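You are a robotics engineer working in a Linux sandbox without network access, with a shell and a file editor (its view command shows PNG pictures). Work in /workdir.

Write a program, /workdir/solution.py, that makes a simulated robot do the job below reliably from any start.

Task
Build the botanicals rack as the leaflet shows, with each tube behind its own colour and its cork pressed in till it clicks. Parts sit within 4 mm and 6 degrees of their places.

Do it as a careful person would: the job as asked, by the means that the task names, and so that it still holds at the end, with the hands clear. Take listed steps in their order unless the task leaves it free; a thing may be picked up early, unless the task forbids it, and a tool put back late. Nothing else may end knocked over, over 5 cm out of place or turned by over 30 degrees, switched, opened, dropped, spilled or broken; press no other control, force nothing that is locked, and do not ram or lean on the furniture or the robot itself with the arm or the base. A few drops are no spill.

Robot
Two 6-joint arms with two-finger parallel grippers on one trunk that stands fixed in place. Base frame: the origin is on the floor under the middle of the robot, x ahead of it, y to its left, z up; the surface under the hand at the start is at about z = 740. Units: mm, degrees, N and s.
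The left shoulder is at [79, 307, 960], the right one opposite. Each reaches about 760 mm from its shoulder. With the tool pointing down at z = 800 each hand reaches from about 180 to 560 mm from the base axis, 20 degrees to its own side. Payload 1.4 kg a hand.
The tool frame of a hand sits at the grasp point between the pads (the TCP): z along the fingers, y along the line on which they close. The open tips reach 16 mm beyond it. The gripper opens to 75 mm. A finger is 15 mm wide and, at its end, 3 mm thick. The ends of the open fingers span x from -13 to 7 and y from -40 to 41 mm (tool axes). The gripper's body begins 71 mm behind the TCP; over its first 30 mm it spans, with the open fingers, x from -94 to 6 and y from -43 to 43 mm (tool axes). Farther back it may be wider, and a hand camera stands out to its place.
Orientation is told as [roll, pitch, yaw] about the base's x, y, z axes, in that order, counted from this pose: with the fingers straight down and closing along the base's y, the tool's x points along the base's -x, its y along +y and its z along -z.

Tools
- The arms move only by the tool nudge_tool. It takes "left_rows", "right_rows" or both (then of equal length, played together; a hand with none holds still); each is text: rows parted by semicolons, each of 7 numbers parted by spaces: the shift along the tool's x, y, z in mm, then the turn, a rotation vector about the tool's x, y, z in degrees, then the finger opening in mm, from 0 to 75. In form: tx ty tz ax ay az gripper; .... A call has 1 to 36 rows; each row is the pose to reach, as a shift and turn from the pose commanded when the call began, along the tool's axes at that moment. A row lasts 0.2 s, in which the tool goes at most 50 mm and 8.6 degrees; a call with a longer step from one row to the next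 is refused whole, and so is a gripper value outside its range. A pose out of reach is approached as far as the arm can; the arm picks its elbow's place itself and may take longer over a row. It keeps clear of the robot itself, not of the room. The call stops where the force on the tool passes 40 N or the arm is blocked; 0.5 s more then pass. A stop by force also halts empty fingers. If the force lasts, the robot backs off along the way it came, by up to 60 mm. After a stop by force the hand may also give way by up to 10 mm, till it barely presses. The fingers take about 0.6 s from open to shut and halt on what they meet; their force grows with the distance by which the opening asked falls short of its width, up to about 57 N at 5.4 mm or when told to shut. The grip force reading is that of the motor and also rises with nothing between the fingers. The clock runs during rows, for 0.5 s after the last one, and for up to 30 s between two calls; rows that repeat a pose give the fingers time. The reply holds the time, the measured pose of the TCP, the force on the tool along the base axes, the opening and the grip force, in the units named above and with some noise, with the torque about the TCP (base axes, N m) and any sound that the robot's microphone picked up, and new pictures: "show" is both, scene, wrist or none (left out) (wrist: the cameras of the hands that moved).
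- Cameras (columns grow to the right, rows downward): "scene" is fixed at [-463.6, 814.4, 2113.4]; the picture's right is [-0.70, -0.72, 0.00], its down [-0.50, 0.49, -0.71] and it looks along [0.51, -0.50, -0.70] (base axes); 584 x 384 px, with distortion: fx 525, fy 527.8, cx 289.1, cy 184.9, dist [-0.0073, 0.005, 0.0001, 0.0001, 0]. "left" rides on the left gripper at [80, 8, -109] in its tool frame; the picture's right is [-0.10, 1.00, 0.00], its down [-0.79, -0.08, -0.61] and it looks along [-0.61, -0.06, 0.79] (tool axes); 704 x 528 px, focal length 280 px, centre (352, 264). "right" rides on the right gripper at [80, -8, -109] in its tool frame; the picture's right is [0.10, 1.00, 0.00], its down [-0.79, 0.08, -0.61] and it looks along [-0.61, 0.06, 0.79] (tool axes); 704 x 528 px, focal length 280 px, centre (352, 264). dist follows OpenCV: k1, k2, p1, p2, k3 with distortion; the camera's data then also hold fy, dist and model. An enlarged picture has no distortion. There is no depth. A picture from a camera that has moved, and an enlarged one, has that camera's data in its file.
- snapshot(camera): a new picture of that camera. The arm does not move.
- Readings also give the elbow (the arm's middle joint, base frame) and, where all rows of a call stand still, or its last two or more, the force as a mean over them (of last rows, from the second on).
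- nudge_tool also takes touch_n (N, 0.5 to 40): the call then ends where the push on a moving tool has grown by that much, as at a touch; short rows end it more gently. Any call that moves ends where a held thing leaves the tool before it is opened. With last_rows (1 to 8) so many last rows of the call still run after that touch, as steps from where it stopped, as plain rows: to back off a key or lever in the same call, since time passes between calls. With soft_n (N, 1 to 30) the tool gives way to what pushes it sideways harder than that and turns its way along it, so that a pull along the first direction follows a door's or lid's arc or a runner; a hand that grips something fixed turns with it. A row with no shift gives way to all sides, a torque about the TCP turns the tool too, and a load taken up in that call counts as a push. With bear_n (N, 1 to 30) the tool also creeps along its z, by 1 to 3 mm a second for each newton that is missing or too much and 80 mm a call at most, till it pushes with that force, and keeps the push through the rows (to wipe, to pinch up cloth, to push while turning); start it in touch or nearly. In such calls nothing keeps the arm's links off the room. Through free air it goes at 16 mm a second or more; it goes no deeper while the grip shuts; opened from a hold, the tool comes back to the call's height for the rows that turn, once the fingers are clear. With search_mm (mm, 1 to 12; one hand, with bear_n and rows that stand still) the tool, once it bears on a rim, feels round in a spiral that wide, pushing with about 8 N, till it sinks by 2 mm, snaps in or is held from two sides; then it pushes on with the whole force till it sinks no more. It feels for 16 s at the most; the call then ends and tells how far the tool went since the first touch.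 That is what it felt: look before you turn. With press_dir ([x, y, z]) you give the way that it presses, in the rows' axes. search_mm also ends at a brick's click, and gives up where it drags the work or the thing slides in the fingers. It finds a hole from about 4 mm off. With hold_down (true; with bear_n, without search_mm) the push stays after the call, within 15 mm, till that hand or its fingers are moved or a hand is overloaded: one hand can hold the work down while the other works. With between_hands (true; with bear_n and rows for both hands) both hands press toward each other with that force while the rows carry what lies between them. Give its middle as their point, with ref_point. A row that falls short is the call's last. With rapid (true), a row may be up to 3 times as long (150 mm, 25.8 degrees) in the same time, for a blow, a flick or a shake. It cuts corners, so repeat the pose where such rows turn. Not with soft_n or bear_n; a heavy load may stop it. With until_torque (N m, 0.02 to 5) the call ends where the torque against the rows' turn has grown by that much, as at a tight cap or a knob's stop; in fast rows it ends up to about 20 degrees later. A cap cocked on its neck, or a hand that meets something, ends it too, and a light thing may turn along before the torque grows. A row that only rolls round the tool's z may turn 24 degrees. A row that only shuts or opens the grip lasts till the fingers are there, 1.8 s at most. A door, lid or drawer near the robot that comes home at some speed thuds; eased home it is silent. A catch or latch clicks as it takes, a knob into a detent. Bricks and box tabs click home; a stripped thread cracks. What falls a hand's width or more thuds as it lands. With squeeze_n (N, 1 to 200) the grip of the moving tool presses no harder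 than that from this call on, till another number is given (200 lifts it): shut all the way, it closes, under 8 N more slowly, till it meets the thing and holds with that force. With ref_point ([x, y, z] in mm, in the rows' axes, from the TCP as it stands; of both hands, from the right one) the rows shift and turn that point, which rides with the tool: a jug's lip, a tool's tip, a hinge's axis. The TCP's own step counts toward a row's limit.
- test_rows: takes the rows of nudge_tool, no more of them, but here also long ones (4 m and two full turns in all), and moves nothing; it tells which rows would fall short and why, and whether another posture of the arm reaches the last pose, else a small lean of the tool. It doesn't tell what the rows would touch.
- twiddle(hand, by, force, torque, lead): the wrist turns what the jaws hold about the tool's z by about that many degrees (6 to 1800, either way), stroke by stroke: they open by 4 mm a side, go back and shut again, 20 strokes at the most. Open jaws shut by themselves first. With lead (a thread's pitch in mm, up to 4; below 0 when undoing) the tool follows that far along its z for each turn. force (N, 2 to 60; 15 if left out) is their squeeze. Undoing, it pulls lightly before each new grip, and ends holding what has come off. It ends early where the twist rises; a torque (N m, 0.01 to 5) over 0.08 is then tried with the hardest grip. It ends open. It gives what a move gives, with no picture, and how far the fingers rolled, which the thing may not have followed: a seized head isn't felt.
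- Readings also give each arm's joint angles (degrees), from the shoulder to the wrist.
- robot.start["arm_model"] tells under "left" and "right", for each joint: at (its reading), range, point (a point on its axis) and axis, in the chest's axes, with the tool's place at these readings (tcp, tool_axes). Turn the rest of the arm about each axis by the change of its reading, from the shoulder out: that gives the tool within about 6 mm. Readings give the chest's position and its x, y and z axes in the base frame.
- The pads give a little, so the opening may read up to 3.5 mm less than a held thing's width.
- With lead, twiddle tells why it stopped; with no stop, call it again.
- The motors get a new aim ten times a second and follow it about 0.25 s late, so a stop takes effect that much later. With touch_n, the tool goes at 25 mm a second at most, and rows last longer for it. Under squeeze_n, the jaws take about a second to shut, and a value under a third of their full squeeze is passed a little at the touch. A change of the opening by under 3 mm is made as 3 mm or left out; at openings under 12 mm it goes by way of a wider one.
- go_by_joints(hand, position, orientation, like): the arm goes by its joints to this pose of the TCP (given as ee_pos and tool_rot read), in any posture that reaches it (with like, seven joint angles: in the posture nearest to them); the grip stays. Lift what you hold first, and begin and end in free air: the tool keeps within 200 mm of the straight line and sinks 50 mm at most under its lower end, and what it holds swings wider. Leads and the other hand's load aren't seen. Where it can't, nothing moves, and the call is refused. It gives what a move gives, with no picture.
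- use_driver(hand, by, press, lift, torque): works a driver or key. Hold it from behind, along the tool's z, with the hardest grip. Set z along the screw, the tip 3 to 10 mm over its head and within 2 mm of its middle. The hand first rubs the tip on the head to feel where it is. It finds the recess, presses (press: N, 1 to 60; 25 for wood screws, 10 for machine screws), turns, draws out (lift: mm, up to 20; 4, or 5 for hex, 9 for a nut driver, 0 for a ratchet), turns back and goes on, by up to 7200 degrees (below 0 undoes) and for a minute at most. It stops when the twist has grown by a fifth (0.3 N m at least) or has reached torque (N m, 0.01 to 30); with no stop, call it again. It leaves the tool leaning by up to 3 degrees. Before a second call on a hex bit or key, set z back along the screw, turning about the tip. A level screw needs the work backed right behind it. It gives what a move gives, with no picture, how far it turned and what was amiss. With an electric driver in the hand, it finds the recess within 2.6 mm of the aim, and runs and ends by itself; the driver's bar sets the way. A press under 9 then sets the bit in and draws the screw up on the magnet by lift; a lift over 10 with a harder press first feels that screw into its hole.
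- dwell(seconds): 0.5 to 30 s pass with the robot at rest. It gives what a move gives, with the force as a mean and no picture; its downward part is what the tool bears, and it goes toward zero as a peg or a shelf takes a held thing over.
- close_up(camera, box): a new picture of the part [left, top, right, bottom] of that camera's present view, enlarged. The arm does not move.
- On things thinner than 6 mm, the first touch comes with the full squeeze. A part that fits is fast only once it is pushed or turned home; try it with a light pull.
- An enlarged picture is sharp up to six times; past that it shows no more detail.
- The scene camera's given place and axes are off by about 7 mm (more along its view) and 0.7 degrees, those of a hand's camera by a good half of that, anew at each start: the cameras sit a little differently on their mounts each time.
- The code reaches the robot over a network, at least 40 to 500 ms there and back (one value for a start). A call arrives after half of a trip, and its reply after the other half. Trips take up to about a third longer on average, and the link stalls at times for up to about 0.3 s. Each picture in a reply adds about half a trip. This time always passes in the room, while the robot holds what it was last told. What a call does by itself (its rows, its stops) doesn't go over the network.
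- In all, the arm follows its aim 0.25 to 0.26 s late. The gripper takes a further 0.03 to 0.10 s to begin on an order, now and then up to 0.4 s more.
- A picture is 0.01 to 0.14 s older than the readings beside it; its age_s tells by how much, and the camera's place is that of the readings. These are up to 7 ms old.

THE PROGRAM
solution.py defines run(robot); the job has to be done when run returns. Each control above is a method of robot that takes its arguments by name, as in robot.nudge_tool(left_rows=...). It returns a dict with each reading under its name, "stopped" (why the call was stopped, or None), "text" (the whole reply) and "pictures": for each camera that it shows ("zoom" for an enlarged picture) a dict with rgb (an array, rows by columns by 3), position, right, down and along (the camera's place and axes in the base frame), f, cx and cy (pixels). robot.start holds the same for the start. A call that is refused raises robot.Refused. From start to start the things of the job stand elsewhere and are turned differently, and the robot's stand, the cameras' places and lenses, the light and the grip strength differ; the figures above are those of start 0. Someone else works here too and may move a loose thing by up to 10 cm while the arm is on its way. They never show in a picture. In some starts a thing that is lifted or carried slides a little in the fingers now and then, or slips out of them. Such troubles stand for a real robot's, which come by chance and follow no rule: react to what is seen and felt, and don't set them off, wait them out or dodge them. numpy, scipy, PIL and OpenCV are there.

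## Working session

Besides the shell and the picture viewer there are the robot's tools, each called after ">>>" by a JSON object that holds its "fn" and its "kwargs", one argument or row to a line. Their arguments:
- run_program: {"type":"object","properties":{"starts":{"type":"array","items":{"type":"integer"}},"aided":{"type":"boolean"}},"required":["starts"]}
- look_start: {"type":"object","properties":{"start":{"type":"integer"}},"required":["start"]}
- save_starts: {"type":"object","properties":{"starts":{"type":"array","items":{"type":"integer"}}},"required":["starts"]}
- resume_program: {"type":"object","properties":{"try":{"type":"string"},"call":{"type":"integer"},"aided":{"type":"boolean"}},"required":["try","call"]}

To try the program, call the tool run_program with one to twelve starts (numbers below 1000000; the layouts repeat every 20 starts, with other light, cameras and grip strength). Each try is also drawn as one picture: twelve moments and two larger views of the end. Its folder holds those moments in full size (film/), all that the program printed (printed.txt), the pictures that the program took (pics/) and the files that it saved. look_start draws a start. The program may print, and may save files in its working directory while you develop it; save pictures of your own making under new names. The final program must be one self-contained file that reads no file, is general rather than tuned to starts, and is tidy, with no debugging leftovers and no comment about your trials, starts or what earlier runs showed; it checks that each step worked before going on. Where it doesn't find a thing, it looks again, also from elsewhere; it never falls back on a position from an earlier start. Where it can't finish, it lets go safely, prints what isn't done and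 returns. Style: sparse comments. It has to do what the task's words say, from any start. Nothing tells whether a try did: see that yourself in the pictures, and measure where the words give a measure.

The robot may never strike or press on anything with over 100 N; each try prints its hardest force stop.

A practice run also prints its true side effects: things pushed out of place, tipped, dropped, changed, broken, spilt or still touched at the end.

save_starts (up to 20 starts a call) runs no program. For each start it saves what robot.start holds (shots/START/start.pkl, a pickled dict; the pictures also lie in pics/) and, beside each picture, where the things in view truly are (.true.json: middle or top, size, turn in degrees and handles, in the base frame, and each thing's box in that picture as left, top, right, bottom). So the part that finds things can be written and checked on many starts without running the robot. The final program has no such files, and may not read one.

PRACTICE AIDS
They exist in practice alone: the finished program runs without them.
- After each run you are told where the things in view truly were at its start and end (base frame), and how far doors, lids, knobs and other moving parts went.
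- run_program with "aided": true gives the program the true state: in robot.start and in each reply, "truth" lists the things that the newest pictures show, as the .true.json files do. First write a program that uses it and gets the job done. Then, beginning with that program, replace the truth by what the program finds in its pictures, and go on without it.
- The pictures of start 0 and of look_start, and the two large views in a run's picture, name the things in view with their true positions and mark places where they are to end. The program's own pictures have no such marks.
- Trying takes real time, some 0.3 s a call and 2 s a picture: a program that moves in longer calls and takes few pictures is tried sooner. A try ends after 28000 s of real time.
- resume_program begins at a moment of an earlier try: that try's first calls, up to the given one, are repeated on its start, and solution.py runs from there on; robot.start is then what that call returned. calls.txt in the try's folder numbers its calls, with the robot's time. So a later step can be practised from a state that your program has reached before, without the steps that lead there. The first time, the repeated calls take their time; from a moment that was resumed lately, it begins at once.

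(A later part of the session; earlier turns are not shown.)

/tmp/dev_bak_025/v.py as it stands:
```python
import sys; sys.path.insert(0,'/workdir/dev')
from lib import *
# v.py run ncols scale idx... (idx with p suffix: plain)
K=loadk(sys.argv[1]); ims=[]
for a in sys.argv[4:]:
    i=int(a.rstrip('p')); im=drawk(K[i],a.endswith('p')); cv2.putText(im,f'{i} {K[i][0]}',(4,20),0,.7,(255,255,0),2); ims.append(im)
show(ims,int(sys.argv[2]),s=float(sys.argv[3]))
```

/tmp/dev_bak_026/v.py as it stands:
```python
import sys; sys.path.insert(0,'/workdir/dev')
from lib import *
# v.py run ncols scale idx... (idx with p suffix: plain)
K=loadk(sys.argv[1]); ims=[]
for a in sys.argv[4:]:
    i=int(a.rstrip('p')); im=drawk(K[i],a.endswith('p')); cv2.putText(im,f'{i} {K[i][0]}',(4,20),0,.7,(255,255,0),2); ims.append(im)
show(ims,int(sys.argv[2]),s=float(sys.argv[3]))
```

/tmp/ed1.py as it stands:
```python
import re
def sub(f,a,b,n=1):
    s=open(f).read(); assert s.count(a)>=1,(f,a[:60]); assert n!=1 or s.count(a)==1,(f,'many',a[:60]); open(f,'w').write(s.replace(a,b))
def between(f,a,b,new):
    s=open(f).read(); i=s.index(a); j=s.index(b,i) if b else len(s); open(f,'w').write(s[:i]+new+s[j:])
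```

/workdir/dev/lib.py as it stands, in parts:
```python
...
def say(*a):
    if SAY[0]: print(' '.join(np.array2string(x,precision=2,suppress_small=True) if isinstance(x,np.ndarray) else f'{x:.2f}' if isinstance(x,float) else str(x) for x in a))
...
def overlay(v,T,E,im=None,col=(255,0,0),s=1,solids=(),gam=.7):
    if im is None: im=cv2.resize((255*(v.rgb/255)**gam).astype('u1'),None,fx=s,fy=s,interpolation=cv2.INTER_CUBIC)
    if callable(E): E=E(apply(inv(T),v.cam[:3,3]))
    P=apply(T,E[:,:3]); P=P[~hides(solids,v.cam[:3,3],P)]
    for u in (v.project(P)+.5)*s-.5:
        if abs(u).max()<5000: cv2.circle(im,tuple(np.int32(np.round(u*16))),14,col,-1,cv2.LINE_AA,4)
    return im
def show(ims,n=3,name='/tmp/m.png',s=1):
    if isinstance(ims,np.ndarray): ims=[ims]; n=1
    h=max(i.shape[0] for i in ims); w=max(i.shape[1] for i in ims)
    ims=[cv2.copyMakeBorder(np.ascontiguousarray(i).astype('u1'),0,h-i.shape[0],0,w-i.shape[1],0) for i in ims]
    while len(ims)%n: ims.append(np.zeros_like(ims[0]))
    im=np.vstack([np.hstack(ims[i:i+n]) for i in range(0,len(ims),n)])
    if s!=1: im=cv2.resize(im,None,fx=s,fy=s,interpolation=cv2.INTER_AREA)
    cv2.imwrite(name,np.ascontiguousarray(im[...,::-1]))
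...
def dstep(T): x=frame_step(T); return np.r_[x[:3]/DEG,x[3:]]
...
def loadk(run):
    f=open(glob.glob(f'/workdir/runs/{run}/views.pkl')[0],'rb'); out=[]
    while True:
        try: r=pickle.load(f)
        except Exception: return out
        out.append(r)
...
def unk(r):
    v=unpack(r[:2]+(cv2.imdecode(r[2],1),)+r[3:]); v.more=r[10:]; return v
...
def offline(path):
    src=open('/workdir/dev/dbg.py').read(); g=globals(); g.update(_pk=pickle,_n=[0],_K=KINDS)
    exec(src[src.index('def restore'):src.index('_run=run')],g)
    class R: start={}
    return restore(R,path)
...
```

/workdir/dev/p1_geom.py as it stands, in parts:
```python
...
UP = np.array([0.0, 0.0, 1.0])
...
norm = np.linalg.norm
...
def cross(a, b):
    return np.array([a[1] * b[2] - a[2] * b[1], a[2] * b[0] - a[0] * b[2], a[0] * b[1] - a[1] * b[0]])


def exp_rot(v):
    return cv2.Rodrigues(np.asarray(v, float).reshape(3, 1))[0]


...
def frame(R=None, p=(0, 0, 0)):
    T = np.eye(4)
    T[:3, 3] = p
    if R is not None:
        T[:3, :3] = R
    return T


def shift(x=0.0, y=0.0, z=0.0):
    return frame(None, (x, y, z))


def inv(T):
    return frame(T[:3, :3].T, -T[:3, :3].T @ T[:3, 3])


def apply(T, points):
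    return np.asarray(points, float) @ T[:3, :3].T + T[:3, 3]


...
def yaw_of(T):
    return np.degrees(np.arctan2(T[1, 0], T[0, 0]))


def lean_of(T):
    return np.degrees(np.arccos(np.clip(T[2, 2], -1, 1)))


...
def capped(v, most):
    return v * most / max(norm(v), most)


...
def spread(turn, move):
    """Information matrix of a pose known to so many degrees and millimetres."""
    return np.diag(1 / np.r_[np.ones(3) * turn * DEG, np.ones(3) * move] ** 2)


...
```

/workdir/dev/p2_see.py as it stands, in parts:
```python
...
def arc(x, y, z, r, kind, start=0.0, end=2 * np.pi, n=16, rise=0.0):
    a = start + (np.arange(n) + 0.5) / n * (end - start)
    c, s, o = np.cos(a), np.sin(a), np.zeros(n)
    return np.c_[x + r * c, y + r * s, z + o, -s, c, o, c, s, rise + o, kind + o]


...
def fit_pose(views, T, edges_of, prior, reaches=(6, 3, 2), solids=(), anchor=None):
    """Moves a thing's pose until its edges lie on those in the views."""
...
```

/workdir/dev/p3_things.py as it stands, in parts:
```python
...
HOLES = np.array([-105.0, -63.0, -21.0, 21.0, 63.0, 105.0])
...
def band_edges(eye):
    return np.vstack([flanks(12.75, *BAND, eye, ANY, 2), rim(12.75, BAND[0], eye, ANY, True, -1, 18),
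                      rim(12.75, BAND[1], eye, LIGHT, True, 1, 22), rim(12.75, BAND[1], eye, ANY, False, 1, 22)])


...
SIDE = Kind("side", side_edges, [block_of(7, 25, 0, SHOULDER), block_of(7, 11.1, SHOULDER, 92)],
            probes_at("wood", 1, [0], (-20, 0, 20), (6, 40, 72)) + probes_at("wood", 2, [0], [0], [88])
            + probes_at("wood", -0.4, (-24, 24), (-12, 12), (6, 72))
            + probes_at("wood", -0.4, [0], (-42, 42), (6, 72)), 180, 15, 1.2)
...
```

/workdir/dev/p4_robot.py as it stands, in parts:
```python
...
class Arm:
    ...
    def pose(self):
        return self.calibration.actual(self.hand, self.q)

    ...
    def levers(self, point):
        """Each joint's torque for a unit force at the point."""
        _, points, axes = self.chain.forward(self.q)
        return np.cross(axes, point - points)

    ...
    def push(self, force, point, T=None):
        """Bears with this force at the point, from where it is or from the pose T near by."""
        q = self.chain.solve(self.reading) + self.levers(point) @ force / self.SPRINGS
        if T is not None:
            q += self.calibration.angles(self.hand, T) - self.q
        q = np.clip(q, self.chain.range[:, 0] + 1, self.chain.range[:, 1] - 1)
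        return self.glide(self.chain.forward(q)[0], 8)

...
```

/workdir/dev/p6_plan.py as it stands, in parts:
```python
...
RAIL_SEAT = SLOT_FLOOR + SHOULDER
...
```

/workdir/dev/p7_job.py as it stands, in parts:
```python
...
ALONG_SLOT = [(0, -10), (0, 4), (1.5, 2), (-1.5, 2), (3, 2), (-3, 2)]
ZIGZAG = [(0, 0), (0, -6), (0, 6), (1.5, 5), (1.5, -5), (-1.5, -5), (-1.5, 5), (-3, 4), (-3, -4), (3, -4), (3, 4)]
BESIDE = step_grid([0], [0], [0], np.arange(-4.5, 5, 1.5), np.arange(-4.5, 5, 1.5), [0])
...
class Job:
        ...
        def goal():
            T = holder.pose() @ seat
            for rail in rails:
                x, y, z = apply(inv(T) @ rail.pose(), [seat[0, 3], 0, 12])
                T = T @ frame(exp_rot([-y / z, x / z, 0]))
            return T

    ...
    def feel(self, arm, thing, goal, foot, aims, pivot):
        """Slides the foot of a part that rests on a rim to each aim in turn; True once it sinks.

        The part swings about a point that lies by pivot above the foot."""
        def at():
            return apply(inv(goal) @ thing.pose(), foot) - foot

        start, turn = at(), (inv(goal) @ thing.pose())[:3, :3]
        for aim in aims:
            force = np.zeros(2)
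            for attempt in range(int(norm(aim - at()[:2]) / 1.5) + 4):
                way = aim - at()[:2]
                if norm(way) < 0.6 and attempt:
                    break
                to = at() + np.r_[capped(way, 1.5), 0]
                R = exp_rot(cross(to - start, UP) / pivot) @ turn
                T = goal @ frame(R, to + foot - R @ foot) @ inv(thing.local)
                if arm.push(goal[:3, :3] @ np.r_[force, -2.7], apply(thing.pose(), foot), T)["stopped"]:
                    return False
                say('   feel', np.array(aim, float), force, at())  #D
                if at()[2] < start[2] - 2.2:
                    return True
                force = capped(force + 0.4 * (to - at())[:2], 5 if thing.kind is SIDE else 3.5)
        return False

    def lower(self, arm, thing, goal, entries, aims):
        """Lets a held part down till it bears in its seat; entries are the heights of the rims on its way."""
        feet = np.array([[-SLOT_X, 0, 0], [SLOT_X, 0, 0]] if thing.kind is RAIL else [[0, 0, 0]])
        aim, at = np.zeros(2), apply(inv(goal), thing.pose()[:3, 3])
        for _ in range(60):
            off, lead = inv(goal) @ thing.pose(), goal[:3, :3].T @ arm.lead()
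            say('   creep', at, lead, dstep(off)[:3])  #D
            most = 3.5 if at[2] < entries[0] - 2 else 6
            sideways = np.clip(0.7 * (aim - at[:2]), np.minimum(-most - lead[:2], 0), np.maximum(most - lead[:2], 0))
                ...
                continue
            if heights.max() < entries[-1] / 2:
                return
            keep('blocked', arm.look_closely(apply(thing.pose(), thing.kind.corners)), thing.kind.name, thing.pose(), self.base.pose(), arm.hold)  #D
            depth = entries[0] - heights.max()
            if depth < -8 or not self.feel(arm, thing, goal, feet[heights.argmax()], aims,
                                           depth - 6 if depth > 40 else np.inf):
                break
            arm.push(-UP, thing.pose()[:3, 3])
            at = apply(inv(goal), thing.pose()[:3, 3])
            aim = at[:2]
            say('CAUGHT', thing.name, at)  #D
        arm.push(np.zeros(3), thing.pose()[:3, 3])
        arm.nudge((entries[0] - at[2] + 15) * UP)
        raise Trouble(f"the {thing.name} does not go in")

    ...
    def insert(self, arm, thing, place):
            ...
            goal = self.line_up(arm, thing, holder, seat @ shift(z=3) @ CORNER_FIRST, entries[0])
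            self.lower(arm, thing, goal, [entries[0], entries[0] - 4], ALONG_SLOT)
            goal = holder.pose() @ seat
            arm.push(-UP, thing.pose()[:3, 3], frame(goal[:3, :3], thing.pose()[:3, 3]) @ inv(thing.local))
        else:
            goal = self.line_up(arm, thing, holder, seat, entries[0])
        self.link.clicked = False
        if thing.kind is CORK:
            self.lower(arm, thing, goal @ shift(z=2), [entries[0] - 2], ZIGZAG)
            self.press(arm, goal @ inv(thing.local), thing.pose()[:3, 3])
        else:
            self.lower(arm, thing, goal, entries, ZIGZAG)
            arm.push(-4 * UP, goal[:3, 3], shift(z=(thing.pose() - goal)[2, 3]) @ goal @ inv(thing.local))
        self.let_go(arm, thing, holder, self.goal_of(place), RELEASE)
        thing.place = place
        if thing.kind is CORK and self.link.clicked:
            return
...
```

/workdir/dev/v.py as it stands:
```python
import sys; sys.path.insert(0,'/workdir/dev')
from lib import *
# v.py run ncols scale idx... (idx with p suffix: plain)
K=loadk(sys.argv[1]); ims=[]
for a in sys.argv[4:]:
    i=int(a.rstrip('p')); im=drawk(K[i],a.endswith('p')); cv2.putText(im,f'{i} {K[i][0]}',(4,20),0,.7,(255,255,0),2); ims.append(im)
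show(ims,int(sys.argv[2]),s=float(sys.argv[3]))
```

```bash
cd /workdir; python3 dev/v.py 031_start120 3 0.62 62 63 63p; grep 'TRUE cardamom' runs/031_start120/log.txt | tail -5 | cut -c1-70
```

```text
   TRUE cardamom tube [456.0 -90.0 813.0] -63.00 [750.0, 875.0]
   TRUE cardamom tube [458.0 -89.0 813.0] -64.00 [750.0, 876.0]
   TRUE cardamom tube [452.0 -91.0 813.0] -65.00 [750.0, 877.0]
   TRUE cardamom tube [456.0 -88.0 813.0] -66.00 [750.0, 875.0]
   TRUE cardamom tube [454.0 -89.0 813.0] -64.00 [750.0, 876.0]
```

View /tmp/m.png

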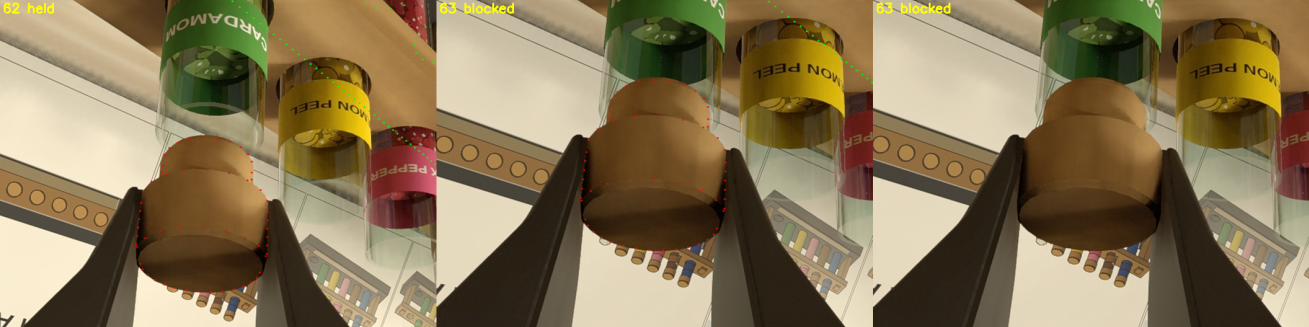

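```bash
cd /workdir; cat > /tmp/t82.py <<'E'
exec(open('/workdir/dev/lib.py').read())
K=loadk('031_start120'); ims=[]
for i in (60,62):
    v=unk(K[i]); B=v.more[2]; im=None
    im=overlay(v,B@shift(z=RAIL_SEAT),rail_edges,None,(0,255,255))
    for x in HOLES[2:5]:
        T=B@shift(x,0,10); overlay(v,T,band_edges,im,(255,0,0)); overlay(v,T,arc(0,0,125,12.5,0,n=30),im,(0,0,255))
    ims.append(im); print(v.f,v.centre,apply(inv(B@shift(63,0,135)),v.cam[:3,3]),dstep(inv(unk(K[0]).mount)@v.mount))
show(ims,2,s=.9)
E
python3 /tmp/t82.py; grep -A60 TROUBLE runs/031_start120/log.txt | grep -m1 'PLAN'; grep 'PLAN cork' runs/031_start120/log.txt | tr '\n' '|'; grep 'mounted' runs/031_start120/log.txt | grep -v rail | awk '{print $2,$3}' | tr '\n' '|'
```

```text
820.4 [348.6 457.1] [ 81.98 -91.52 129.73] [  0.01   6.65  -9.01 -12.87  -0.21   9.69]
1118.7 [359.5 431.5] [ 87.92 -97.37  94.43] [  0.01   6.65  -9.01 -12.87  -0.21   9.69]
PLAN cork right 25 17.99|PLAN cork left 25 17.91|PLAN cork left 20 18.50|PLAN cork left 20 18.56|PLAN cork left 20 18.12|green 0.63|green 0.62|green 0.57|green 0.61|green 0.63|green 0.54|yellow 0.91|yellow 0.88|yellow 0.88|pink 0.92|pink 0.87|pink 0.83|brown 0.49|brown 0.52|brown 0.51|blue 0.89|blue 0.90|blue 0.91|
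```

View /tmp/m.png

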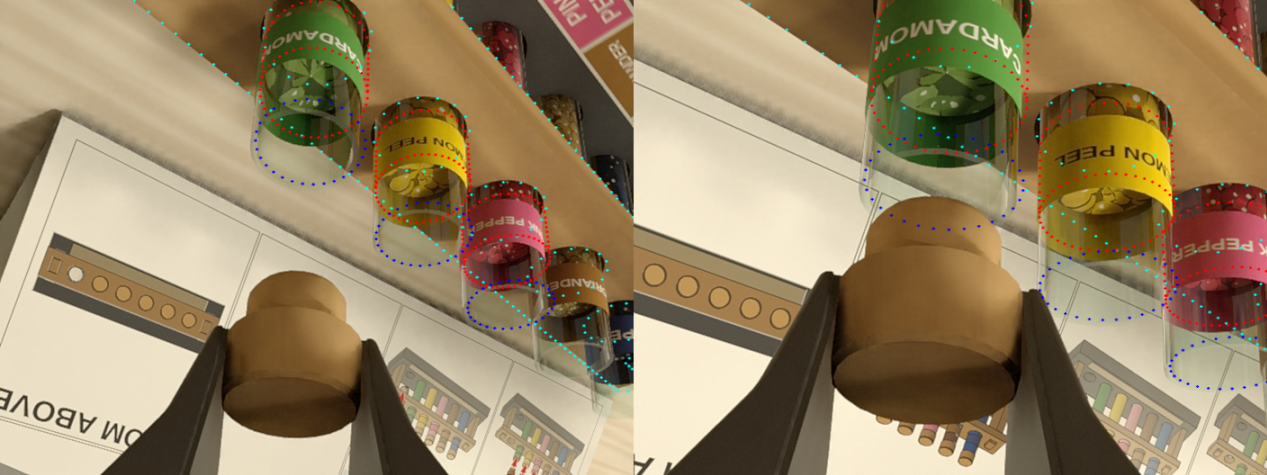

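```bash
cd /workdir; cat > /tmp/t82.py <<'E'
exec(open('/workdir/dev/lib.py').read())
K=loadk('031_start120'); V=[unk(K[i]) for i in (60,61,62)]; v=V[-1]
hold=v.more[3]; tool=v.cam@inv(v.mount); L=inv(tool)@v.more[1]
print('tool in base frame',dstep(inv(v.more[2])@v.more[1]), 'lean',lean_of(v.more[1]), 'base lean',lean_of(v.more[2]), v.more[2][:3,3])
for u in V: u.cam=u.mount
for pr in (spread(3,3),spread(8,10)):
    f=fit_pose(V,L,cork_edges,pr,(5,3,2,2)); print(f.good,dstep(hold@f.T))
a=overlay(v,L,cork_edges,s=2); b=overlay(v,f.T,cork_edges,s=2)
show([a[380:1000,380:1000],b[380:1000,380:1000]],2,s=.9)
E
python3 /tmp/t82.py; grep '  rack\|  base' runs/031_start120/log.txt | tail -52 | head -22 | sed 's/-0\.0\b/0/g; s/\b0\.0\b/0/g; s/^ *//' | cut -c1-50 | tr '\n' '|'
```

```text
tool in base frame [  1.23   0.93  39.98  64.17  -0.06 144.91] lean 2.9490302673533484 base lean 1.596730288952684 [476.39 -23.78 740.  ]
0.8090909090909091 [-1.49  0.22 -0.   -0.33  0.4   0.25]
0.8090909090909091 [-1.49  0.23 -0.   -0.34  0.4   0.25]
rack 0.89 614 [0.2 0.2 0.1 -0.7 0.7 -0.6]|rack 0.84 378 [0.2 -0.4 -0.1 1.4 -1.4 1.7]|rack 0.87 676 [0 0.1 0 0.5 0 0.2]|rack 0.86 390 [0.1 -0.1 0 -0.7 0.2 0.1]|rack 0.86 691 [-0.1 0.1 0 0.4 0 -0.1]|rack 0.86 395 [0.1 -0.1 0 0.1 0.4 0.4]|rack 0.87 694 [-0.2 0.1 0 0 0 -0.5]|rack 0.87 677 [0 0.2 0.2 -1.6 -0.4 -1.1]|rack 0.80 391 [0 0 -0.1 -0.4 0.1 0.4]|rack 0.79 481 [0.1 0 0 0.3 0 0.2]|rack 0.81 393 [0 0.1 0 0.4 0.6 -0.6]|rack 0.79 452 [-0.1 0 0 0.1 0 -0.4]|rack 0.79 423 [0.1 0 0 -0.3 0.3 0.2]|rack 0.79 452 [-0.1 0 0 0 0 -0.2]|base 0.83 1237 [-0.8 -0.6 -0.2 0.9 -0.8 -0.2]|rack 0.83 406 [1.0 0.1 0.1 -0.4 -0.3 1.0]|rack 0.79 487 [0.1 0 0 -0.1 0.1 0]|rack 0.84 413 [0.1 0 0 0.1 0.1 -0.4]|rack 0.83 465 [-0.1 0 0 0 0 -0.3]|rack 0.82 423 [0.1 0 0 -0.2 0.5 0.5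]|rack 0.82 459 [0 0 0 0 0 -0.2]|rack 0.82 325 [0 -0.3 -0.3 1.2 -0.2 -1.3]|
```

View /tmp/m.png

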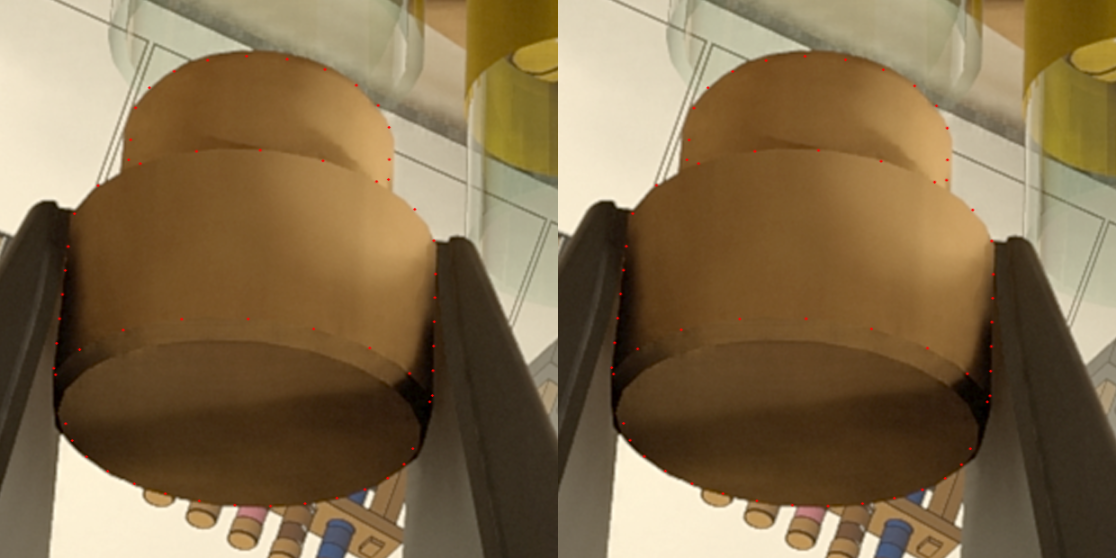

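```bash
cd /workdir; cat > /tmp/t82.py <<'E'
exec(open('/workdir/dev/lib.py').read())
K=loadk('031_start120'); ims=[]
for i in (63,):
    v=unk(K[i]); B=v.more[2]; T=B@shift(63,0,10)
    f=fit_pose([v],T,band_edges,spread(2,8),(12,8,5,3,2)); print(f.good,dstep(inv(T)@f.T),dstep(inv(T)@v.more[1]))
    g=fit_pose([v],v.more[1],cork_edges,spread(3,8),(8,5,3,2)); print(g.good,dstep(inv(f.T)@g.T))
    im=overlay(v,f.T,band_edges,None,(255,0,0),s=1.5); overlay(v,f.T,arc(0,0,125,12.5,0,n=30),im,(0,0,255),s=1.5); overlay(v,g.T,arc(0,0,0,9.8,0,n=30),im,(0,255,255),s=1.5)
    ims+=[im[:480,280:800],overlay(v,T,band_edges(np.array([0,0,500.]))[:0],s=1.5)[:480,280:800]]
show(ims,2)
E
python3 /tmp/t82.py;  n=$(grep -n TROUBLE runs/031_start120/log.txt | cut -d: -f1); tail -n +$n runs/031_start120/log.txt | grep 'TRUE cork\|TRUE card\|at \|creep\|held\|press\|block' | head -24 | sed 's/-0\.0\b/0/g; s/\b0\.0\b/0/g; s/^ *//' | cut -c1-62 | tr '\n' '|'
```

```text
0.6666666666666666 [-1.62 -0.8  -0.   -0.17  0.46  2.29] [  2.3    1.27  40.05   0.26   1.46 126.22]
0.7837837837837838 [  4.21   1.45  40.05   2.26  -2.55 123.98]
TRUE cork [453.0 -96.0 915.0] -96.00 [900.0, 929.0]|TRUE cork [336.0 -435.0 984.0] -149.00 [971.0, 997.0]|refind block 0.93 0.93|TRUE cork [453.0 -96.0 925.0] -96.00 [912.0, 939.0]|held 0.79 110 3 [-1.6 0.1 0 -0.3 0.2 0.3]|@64 held|at 36 [-0.9 0.3 -0.1 4.0 2.0 47.8]|held 0.76 110 3 [-1.5 0.1 0 -0.3 0.3 0.3]|@65 held|at 20 [-0.2 0.1 0.3 -0.2 1.3 31.7]|held 0.77 110 3 [-1.8 0.1 0 -0.3 0.2 0.4]|@66 held|at 9 [-0.2 0.1 0.4 -0.2 0.9 20.4]|creep [-0.2 0.9 18.4] [0.2 -0.8 -1.8] [-0.2 0.1 0.4]|creep [0.2 -1.0 14.3] [0.4 -1.6 -3.1] [-0.5 -0.1 -0.1]|creep [0 -0.6 13.1] [0.5 -1.4 -4.8] [-0.5 -0.1 -0.1]|creep [-0.3 -1.0 9.0] [-0.3 -0.6 -3.9] [-0.7 0 0]|@67 blocked|TRUE cork [442.0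 -97.0 888.0] -97.00 [874.0, 901.0]|TRUE cork [454.0 -92.0 881.0] -97.00 [868.0, 895.0]|creep [1.0 3.4 0.9] [0.2 -2.7 -2.6] [-1.7 -0.4 0]|TRUE cork [453.0 -92.0 879.0] -97.00 [866.0, 893.0]|creep [1.1 3.4 -0.3] [0.3 -2.7 -4.3] [-1.7 -0.4 0]|creep [1.0 4.0 -1.6] [0.3 -3.2 -5.8] [-1.5 -0.3 0]|/workdir/dev/p2_see.py:162: RuntimeWarning: divide by zero encountered in scalar divide
  heading, half = np.arctan2(eye[1], eye[0]), np.arccos(min(r / norm(eye[:2]), 1))
```

View /tmp/m.png

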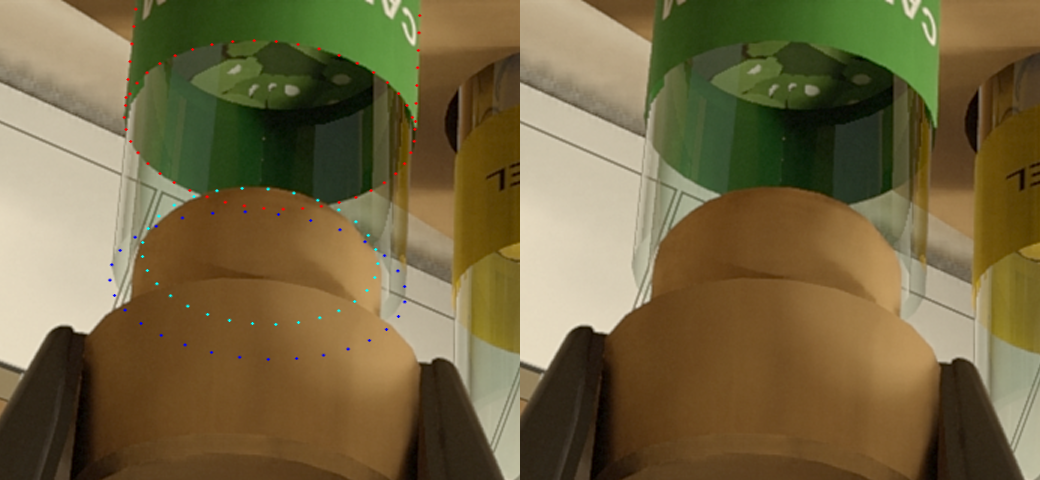

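```bash
cd /workdir; cat > /tmp/t83.py <<'E'
import re,glob,sys,numpy as np,collections
D=collections.defaultdict(list); N=collections.Counter()
for f in sorted(glob.glob('runs/%s_*/log.txt'%sys.argv[1])):
    k=None
    for l in open(f):
        m=re.match(r'(PLAN) (\w+) (\w+) (-?\d+)',l)
        if m: k=m[2] if m[2] in('side','rail','cork','white') else 'tube'; who=f[-11:-8]+m[3][0]+m[4]; N[k]+=1
        if 'creep' in l: z=float(re.findall(r'\[(.*?)\]',l)[0].split()[2])
        if 'blocked' in l and '@' in l: n=0
        if ' feel' in l: n+=1
        if l.startswith('CAUGHT'): a=re.findall(r'\[(.*?)\]',l)[0].split(); D[k].append(f'{who} z{z:.0f} n{n} {a[0]},{a[1]}')
for k,v in D.items(): print(k,N[k],len(v),' | '.join(v) if k!='side' else [x.split()[2] for x in v])
E
python3 /tmp/t83.py 031
```

```text
side 24 23 ['n4', 'n12', 'n5', 'n4', 'n5', 'n4', 'n4', 'n4', 'n4', 'n7', 'n4', 'n6', 'n6', 'n2', 'n3', 'n9', 'n4', 'n6', 'n7', 'n4', 'n7', 'n5', 'n5']
tube 60 25 116r45 z16 n1 1.6,-3.4 | 116r40 z17 n2 -0.6,-3.6 | 116r40 z11 n1 -1.9,-3.8 | 117r30 z15 n3 0.8,-3.4 | 117r20 z16 n2 1.1,-3.0 | 117r15 z16 n3 2.1,-2.6 | 119r45 z14 n1 -1.2,-1.8 | 119r40 z18 n1 -0.9,-1.8 | 119r40 z14 n1 -0.5,-1.0 | 119r40 z8 n1 -0.5,-0.8 | 119r35 z18 n1 -0.6,-2.5 | 119r35 z9 n1 -0.2,-2.3 | 119r25 z15 n1 0.8,-1.7 | 120r45 z15 n1 0.7,-1.1 | 120r45 z8 n1 0.8,-1.3 | 120r35 z14 n1 0.4,-2.0 | 129r45 z89 n1 1.5,-7.4 | 129r45 z16 n3 0.4,-1.7 | 129r40 z15 n1 0.8,-2.2 | 133r40 z91 n3 1.0,-14.7 | 133r40 z18 n6 0.0,-2.0 | 135r35 z16 n3 0.6,-3.4 | 135r30 z16 n2 -0.7,-3.4 | 135r30 z16 n3 0.5,-3.4 | 135r25 z16 n2 0.5,-3.3
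cork 62 11 117r15 z10 n16 0.2,0.5 | 117l20 z9 n24 -0.6,5.0 | 119r30 z11 n25 0.1,1.7 | 119l20 z9 n25 -0.4,3.5 | 120r25 z9 n21 1.0,3.4 | 120l20 z10 n20 -0.1,3.3 | 124r25 z11 n21 -0.3,0.3 | 124l20 z5 n17 0.2,-3.2 | 129r25 z10 n21 -0.1,2.9 | 129l25 z11 n20 -0.1,2.5 | 133l35 z12 n20 0.0,0.5
white 12 2 119r35 z14 n1 1.4,-2.5 | 129l60 z88 n1 0.0,-2.5
rail 13 2 132r20 z15 n3 -2.3,0.0 | 135l30 z12 n1 -5.1,-1.7
```

```bash
cd /workdir; cat > /tmp/t84.py <<'E'
import re,glob,sys,numpy as np,collections
np.set_printoptions(precision=1,suppress=True,linewidth=150)
D=collections.defaultdict(list); M=collections.defaultdict(list)
V=lambda l,i=0:np.array(re.findall(r'\[(.*?)\]',l)[i].split(),float)
for f in sorted(glob.glob('runs/%s_*/log.txt'%sys.argv[1])):
    k=None
    for l in open(f):
        m=re.match(r'(PLAN) (\w+) (\w+) (-?\d+)',l)
        if m: k=m[2] if m[2] in('side','rail','cork','white') else 'tube'; h=m[3][0]
        if l.startswith('  mounted') and 'rail' not in l: last=(l.split()[1],float(l.split()[2]),V(l))
        if l.startswith('  at 9') and k=='cork': M[last[0]].append(np.r_[last[1]*10,last[2]])
        if 'creep' in l and 0<V(l)[2]<7: D[k,h].append(np.r_[V(l)[:2],V(l,1)[:2]])
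for k,v in D.items(): print(k,len(v),np.mean(v,0),np.std(v,0))
for k,v in M.items(): print(k,len(v),np.mean(v,0),np.std(v,0))
E
python3 /tmp/t84.py 031; grep -B14 -A9 'CAUGHT.*-14.7' runs/031_start133/log.txt | grep -v '^ #\|SLIP' | sed 's/-0\.0\b/0/g; s/\b0\.0\b/0/g; s/^ *//' | cut -c1-62 | tr '\n' '|'
```

```text
('side', 'l') 40 [-0.3 -3.  -1.  -3.2] [0.5 1.2 0.8 1.6]
('side', 'r') 35 [-0.2 -2.6  1.3 -4.2] [0.6 0.9 1.4 2.9]
('rail', 'r') 23 [ 0.1 -0.3 -1.1  0.6] [1.5 0.7 2.3 1.3]
('tube', 'r') 130 [ 0.3 -0.5 -0.5 -1.8] [0.5 1.4 0.8 2.1]
('cork', 'r') 14 [ 0.   0.6 -0.2 -1.5] [0.4 1.2 0.6 1.8]
('cork', 'l') 112 [-0.2  0.3 -0.1  0.1] [0.4 0.9 0.9 0.9]
('white', 'r') 22 [ 0.2  0.5 -1.2 -2.5] [0.5 0.6 1.4 1.6]
('rail', 'l') 7 [-0.6 -0.2 -1.5 -0. ] [1.9 0.6 1.7 0.9]
('white', 'l') 2 [  0.7   4.1  -2.2 -11.1] [0.1 0.2 0.1 0.1]
green 13 [ 7.4  0.2  0.2  0.   0.  -0.   0.4] [1.4 0.8 0.5 0.  0.3 0.5 0.7]
yellow 12 [ 9.  -0.2  0.   0.   0.   0.1  0.9] [0.4 0.9 0.3 0.  0.4 0.3 0.3]
pink 12 [ 8.1 -0.2  0.   0.   0.   0.   0.7] [1.  0.8 0.5 0.  0.3 0.4 0.4]
brown 12 [ 7.1 -0.   0.2  0.   0.1 -0.1  0.3] [1.4 0.7 0.6 0.  0.4 0.4 0.6]
blue 12 [ 8.2 -0.4  0.3  0.   0.   0.   0.5] [0.9 0.5 0.5 0.  0.3 0.3 0.5]
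@30 blocked|feel [0 0] [0 0] [0.2 3.0 91.4]|feel [0 0] [-0.1 -1.0] [-0.1 2.9 91.9]|TRUE rack side [495.0 143.0 799.0] -90.00 [750.0, 848.0]|TRUE rack side [493.0 -137.0 799.0] 90.00 [750.0, 848.0]|TRUE holed rail [489.0 -1.0 835.0] -91.00 [826.0, 844.0]|TRUE cardamom tube [490.0 62.0 890.0] -60.00 [827.0, 953.0]|feel [0 0] [0 -1.6] [0.2 -12.9 81.6]|TRUE cardamom tube [490.0 62.0 884.0] -60.00 [821.0, 947.0]|CAUGHT green [1.0 -14.7 75.1]|creep [1.0 -14.7 75.1] [-0.7 -4.6 -1.6] [-3.8 0.1 0.5]|TRUE cardamom tube [489.0 61.0 874.0] -60.00 [812.0, 937.0]|creep [1.5 -14.7 65.7] [-0.3 -4.9 -0.5] [-2.4 0 0.6]|TRUE cardamom tube [489.0 60.0 866.0] -60.00 [804.0, 929.0]|creep [1.2 -14.9 57.2] [-0.2 -5.7 -0.2] [-1.9 0.1 0.3]|TRUE cardamom tube [489.0 60.0 859.0] -60.00 [796.0, 921.0]|
```

```bash
cd /workdir; cat > /tmp/e83.py <<'E'
exec(open('/tmp/ed1.py').read())
f='/workdir/dev/p7_job.py'
between(f,'        start, turn = at(), (inv(goal)','    def lower(','''        def slide(to, force):
            R = exp_rot(cross(to - start, UP) / pivot) @ turn
            T = goal @ frame(R, to + foot - R @ foot) @ inv(thing.local)
            return not arm.push(goal[:3, :3] @ force, apply(thing.pose(), foot), T)["stopped"]

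        start, turn = at(), (inv(goal) @ thing.pose())[:3, :3]
        down = np.clip(210 / norm(arm.levers(apply(thing.pose(), foot))[3:, 2]), 1.3, 2.7)
        for aim in aims:
            force = np.zeros(2)
            for attempt in range(int(norm(aim - at()[:2]) / 1.5) + 4):
                if attempt and norm(aim - at()[:2]) < 0.6:
                    break
                to = at() + np.r_[capped(aim - at()[:2], 1.5), 0]
                if not slide(to, np.r_[force, -down]):
                    return False
                say('   feel', np.array(aim, float), np.r_[force, down], at())  #D
                if at()[2] < start[2] - 1.9:
                    return slide(np.r_[to[:2] + capped((at() - to)[:2], 1.5), at()[2] - 1], np.zeros(3))
                force = capped(force + 0.3 * (to - at())[:2], 5 if thing.kind is SIDE else 3)
        return False

''')
sub(f,'''            arm.push(-UP, thing.pose()[:3, 3])
            at = apply(inv(goal), thing.pose()[:3, 3])
''','''            at = apply(inv(goal), thing.pose()[:3, 3])
''')
sub(f,'[entries[0] - 2], ZIGZAG)','[entries[0] - 2], -ZIGZAG)')
sub(f,'''ZIGZAG = [(0, 0), (0, -6), (0, 6), (1.5, 5), (1.5, -5), (-1.5, -5), (-1.5, 5), (-3, 4), (-3, -4), (3, -4), (3, 4)]''',
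'''ZIGZAG = np.array([(0, 0), (0, -7), (0, 6), (1.5, 5), (1.5, -7), (-1.5, -7), (-1.5, 5), (-3, 4), (-3, -5), (3, -5), (3, 4)])''')
E
python3 /tmp/e83.py; cat > /tmp/t85.py <<'E'
exec(open('/workdir/dev/lib.py').read())
j=offline('/workdir/runs/031_start116/ck205.pkl')
for t in j.things: print(t.name,t.pose()[:3,3].round(),round(yaw_of(t.pose())),end=' | ')
E
python3 /tmp/t85.py; grep -A12 'colour \[0.0 0.0 0.0' runs/031_start116/log.txt | head -1; grep -n '  colour' runs/031_start116/log.txt | head -3;  python3 dev/v.py 031_start116 2 0.7 25 26
```

```text
platform [  0.  -0. 960.] 0 | base [496.   0. 741.] -90 | leaflet [ 609. -115.  740.] -85 | rail [495.   1. 828.] -90 | block [ 371. -358.  740.] 90 | side [ 496. -140.  751.] -90 | side [495. 140. 750.] -90 | cork [570. 207. 740.] 0 | cork [642. 201. 740.] 0 | cork [468. 252. 740.] 0 | cork [412. 143. 740.] 0 | cork [388. 337. 740.] 0 | pink [ 401. -412.  745.] 90 | yellow [ 341. -413.  745.] 90 | blue [ 401. -357.  745.] 90 | green [ 341. -358.  745.] 90 | white [ 401. -302.  745.] 90 | brown [ 341. -303.  745.] 90 |   colour [0.0 0.0 0.0 0.0 0.0 0.0]
529:  colour [0.0 0.0 0.0 0.0 0.0 0.0]
722:  colour [-1.0 0.7 -1.0 -0.9 -1.0 -1.0]
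884:  colour [-1.0 -1.0 1.0 -1.0 -1.0 -1.0]
```

View /tmp/m.png

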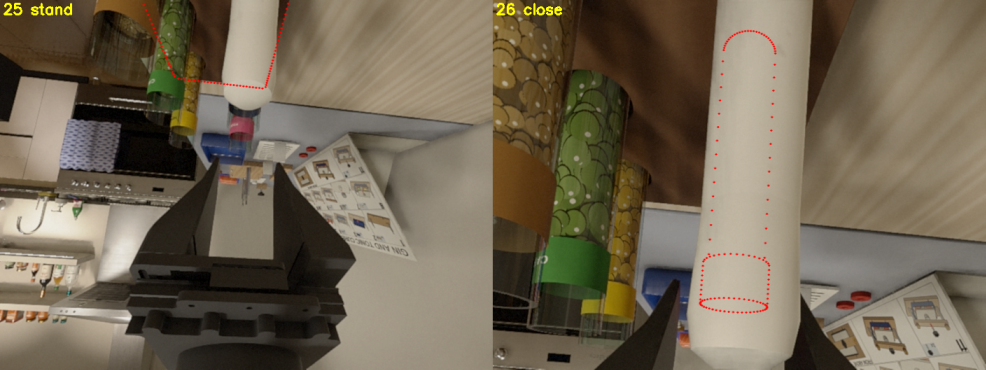

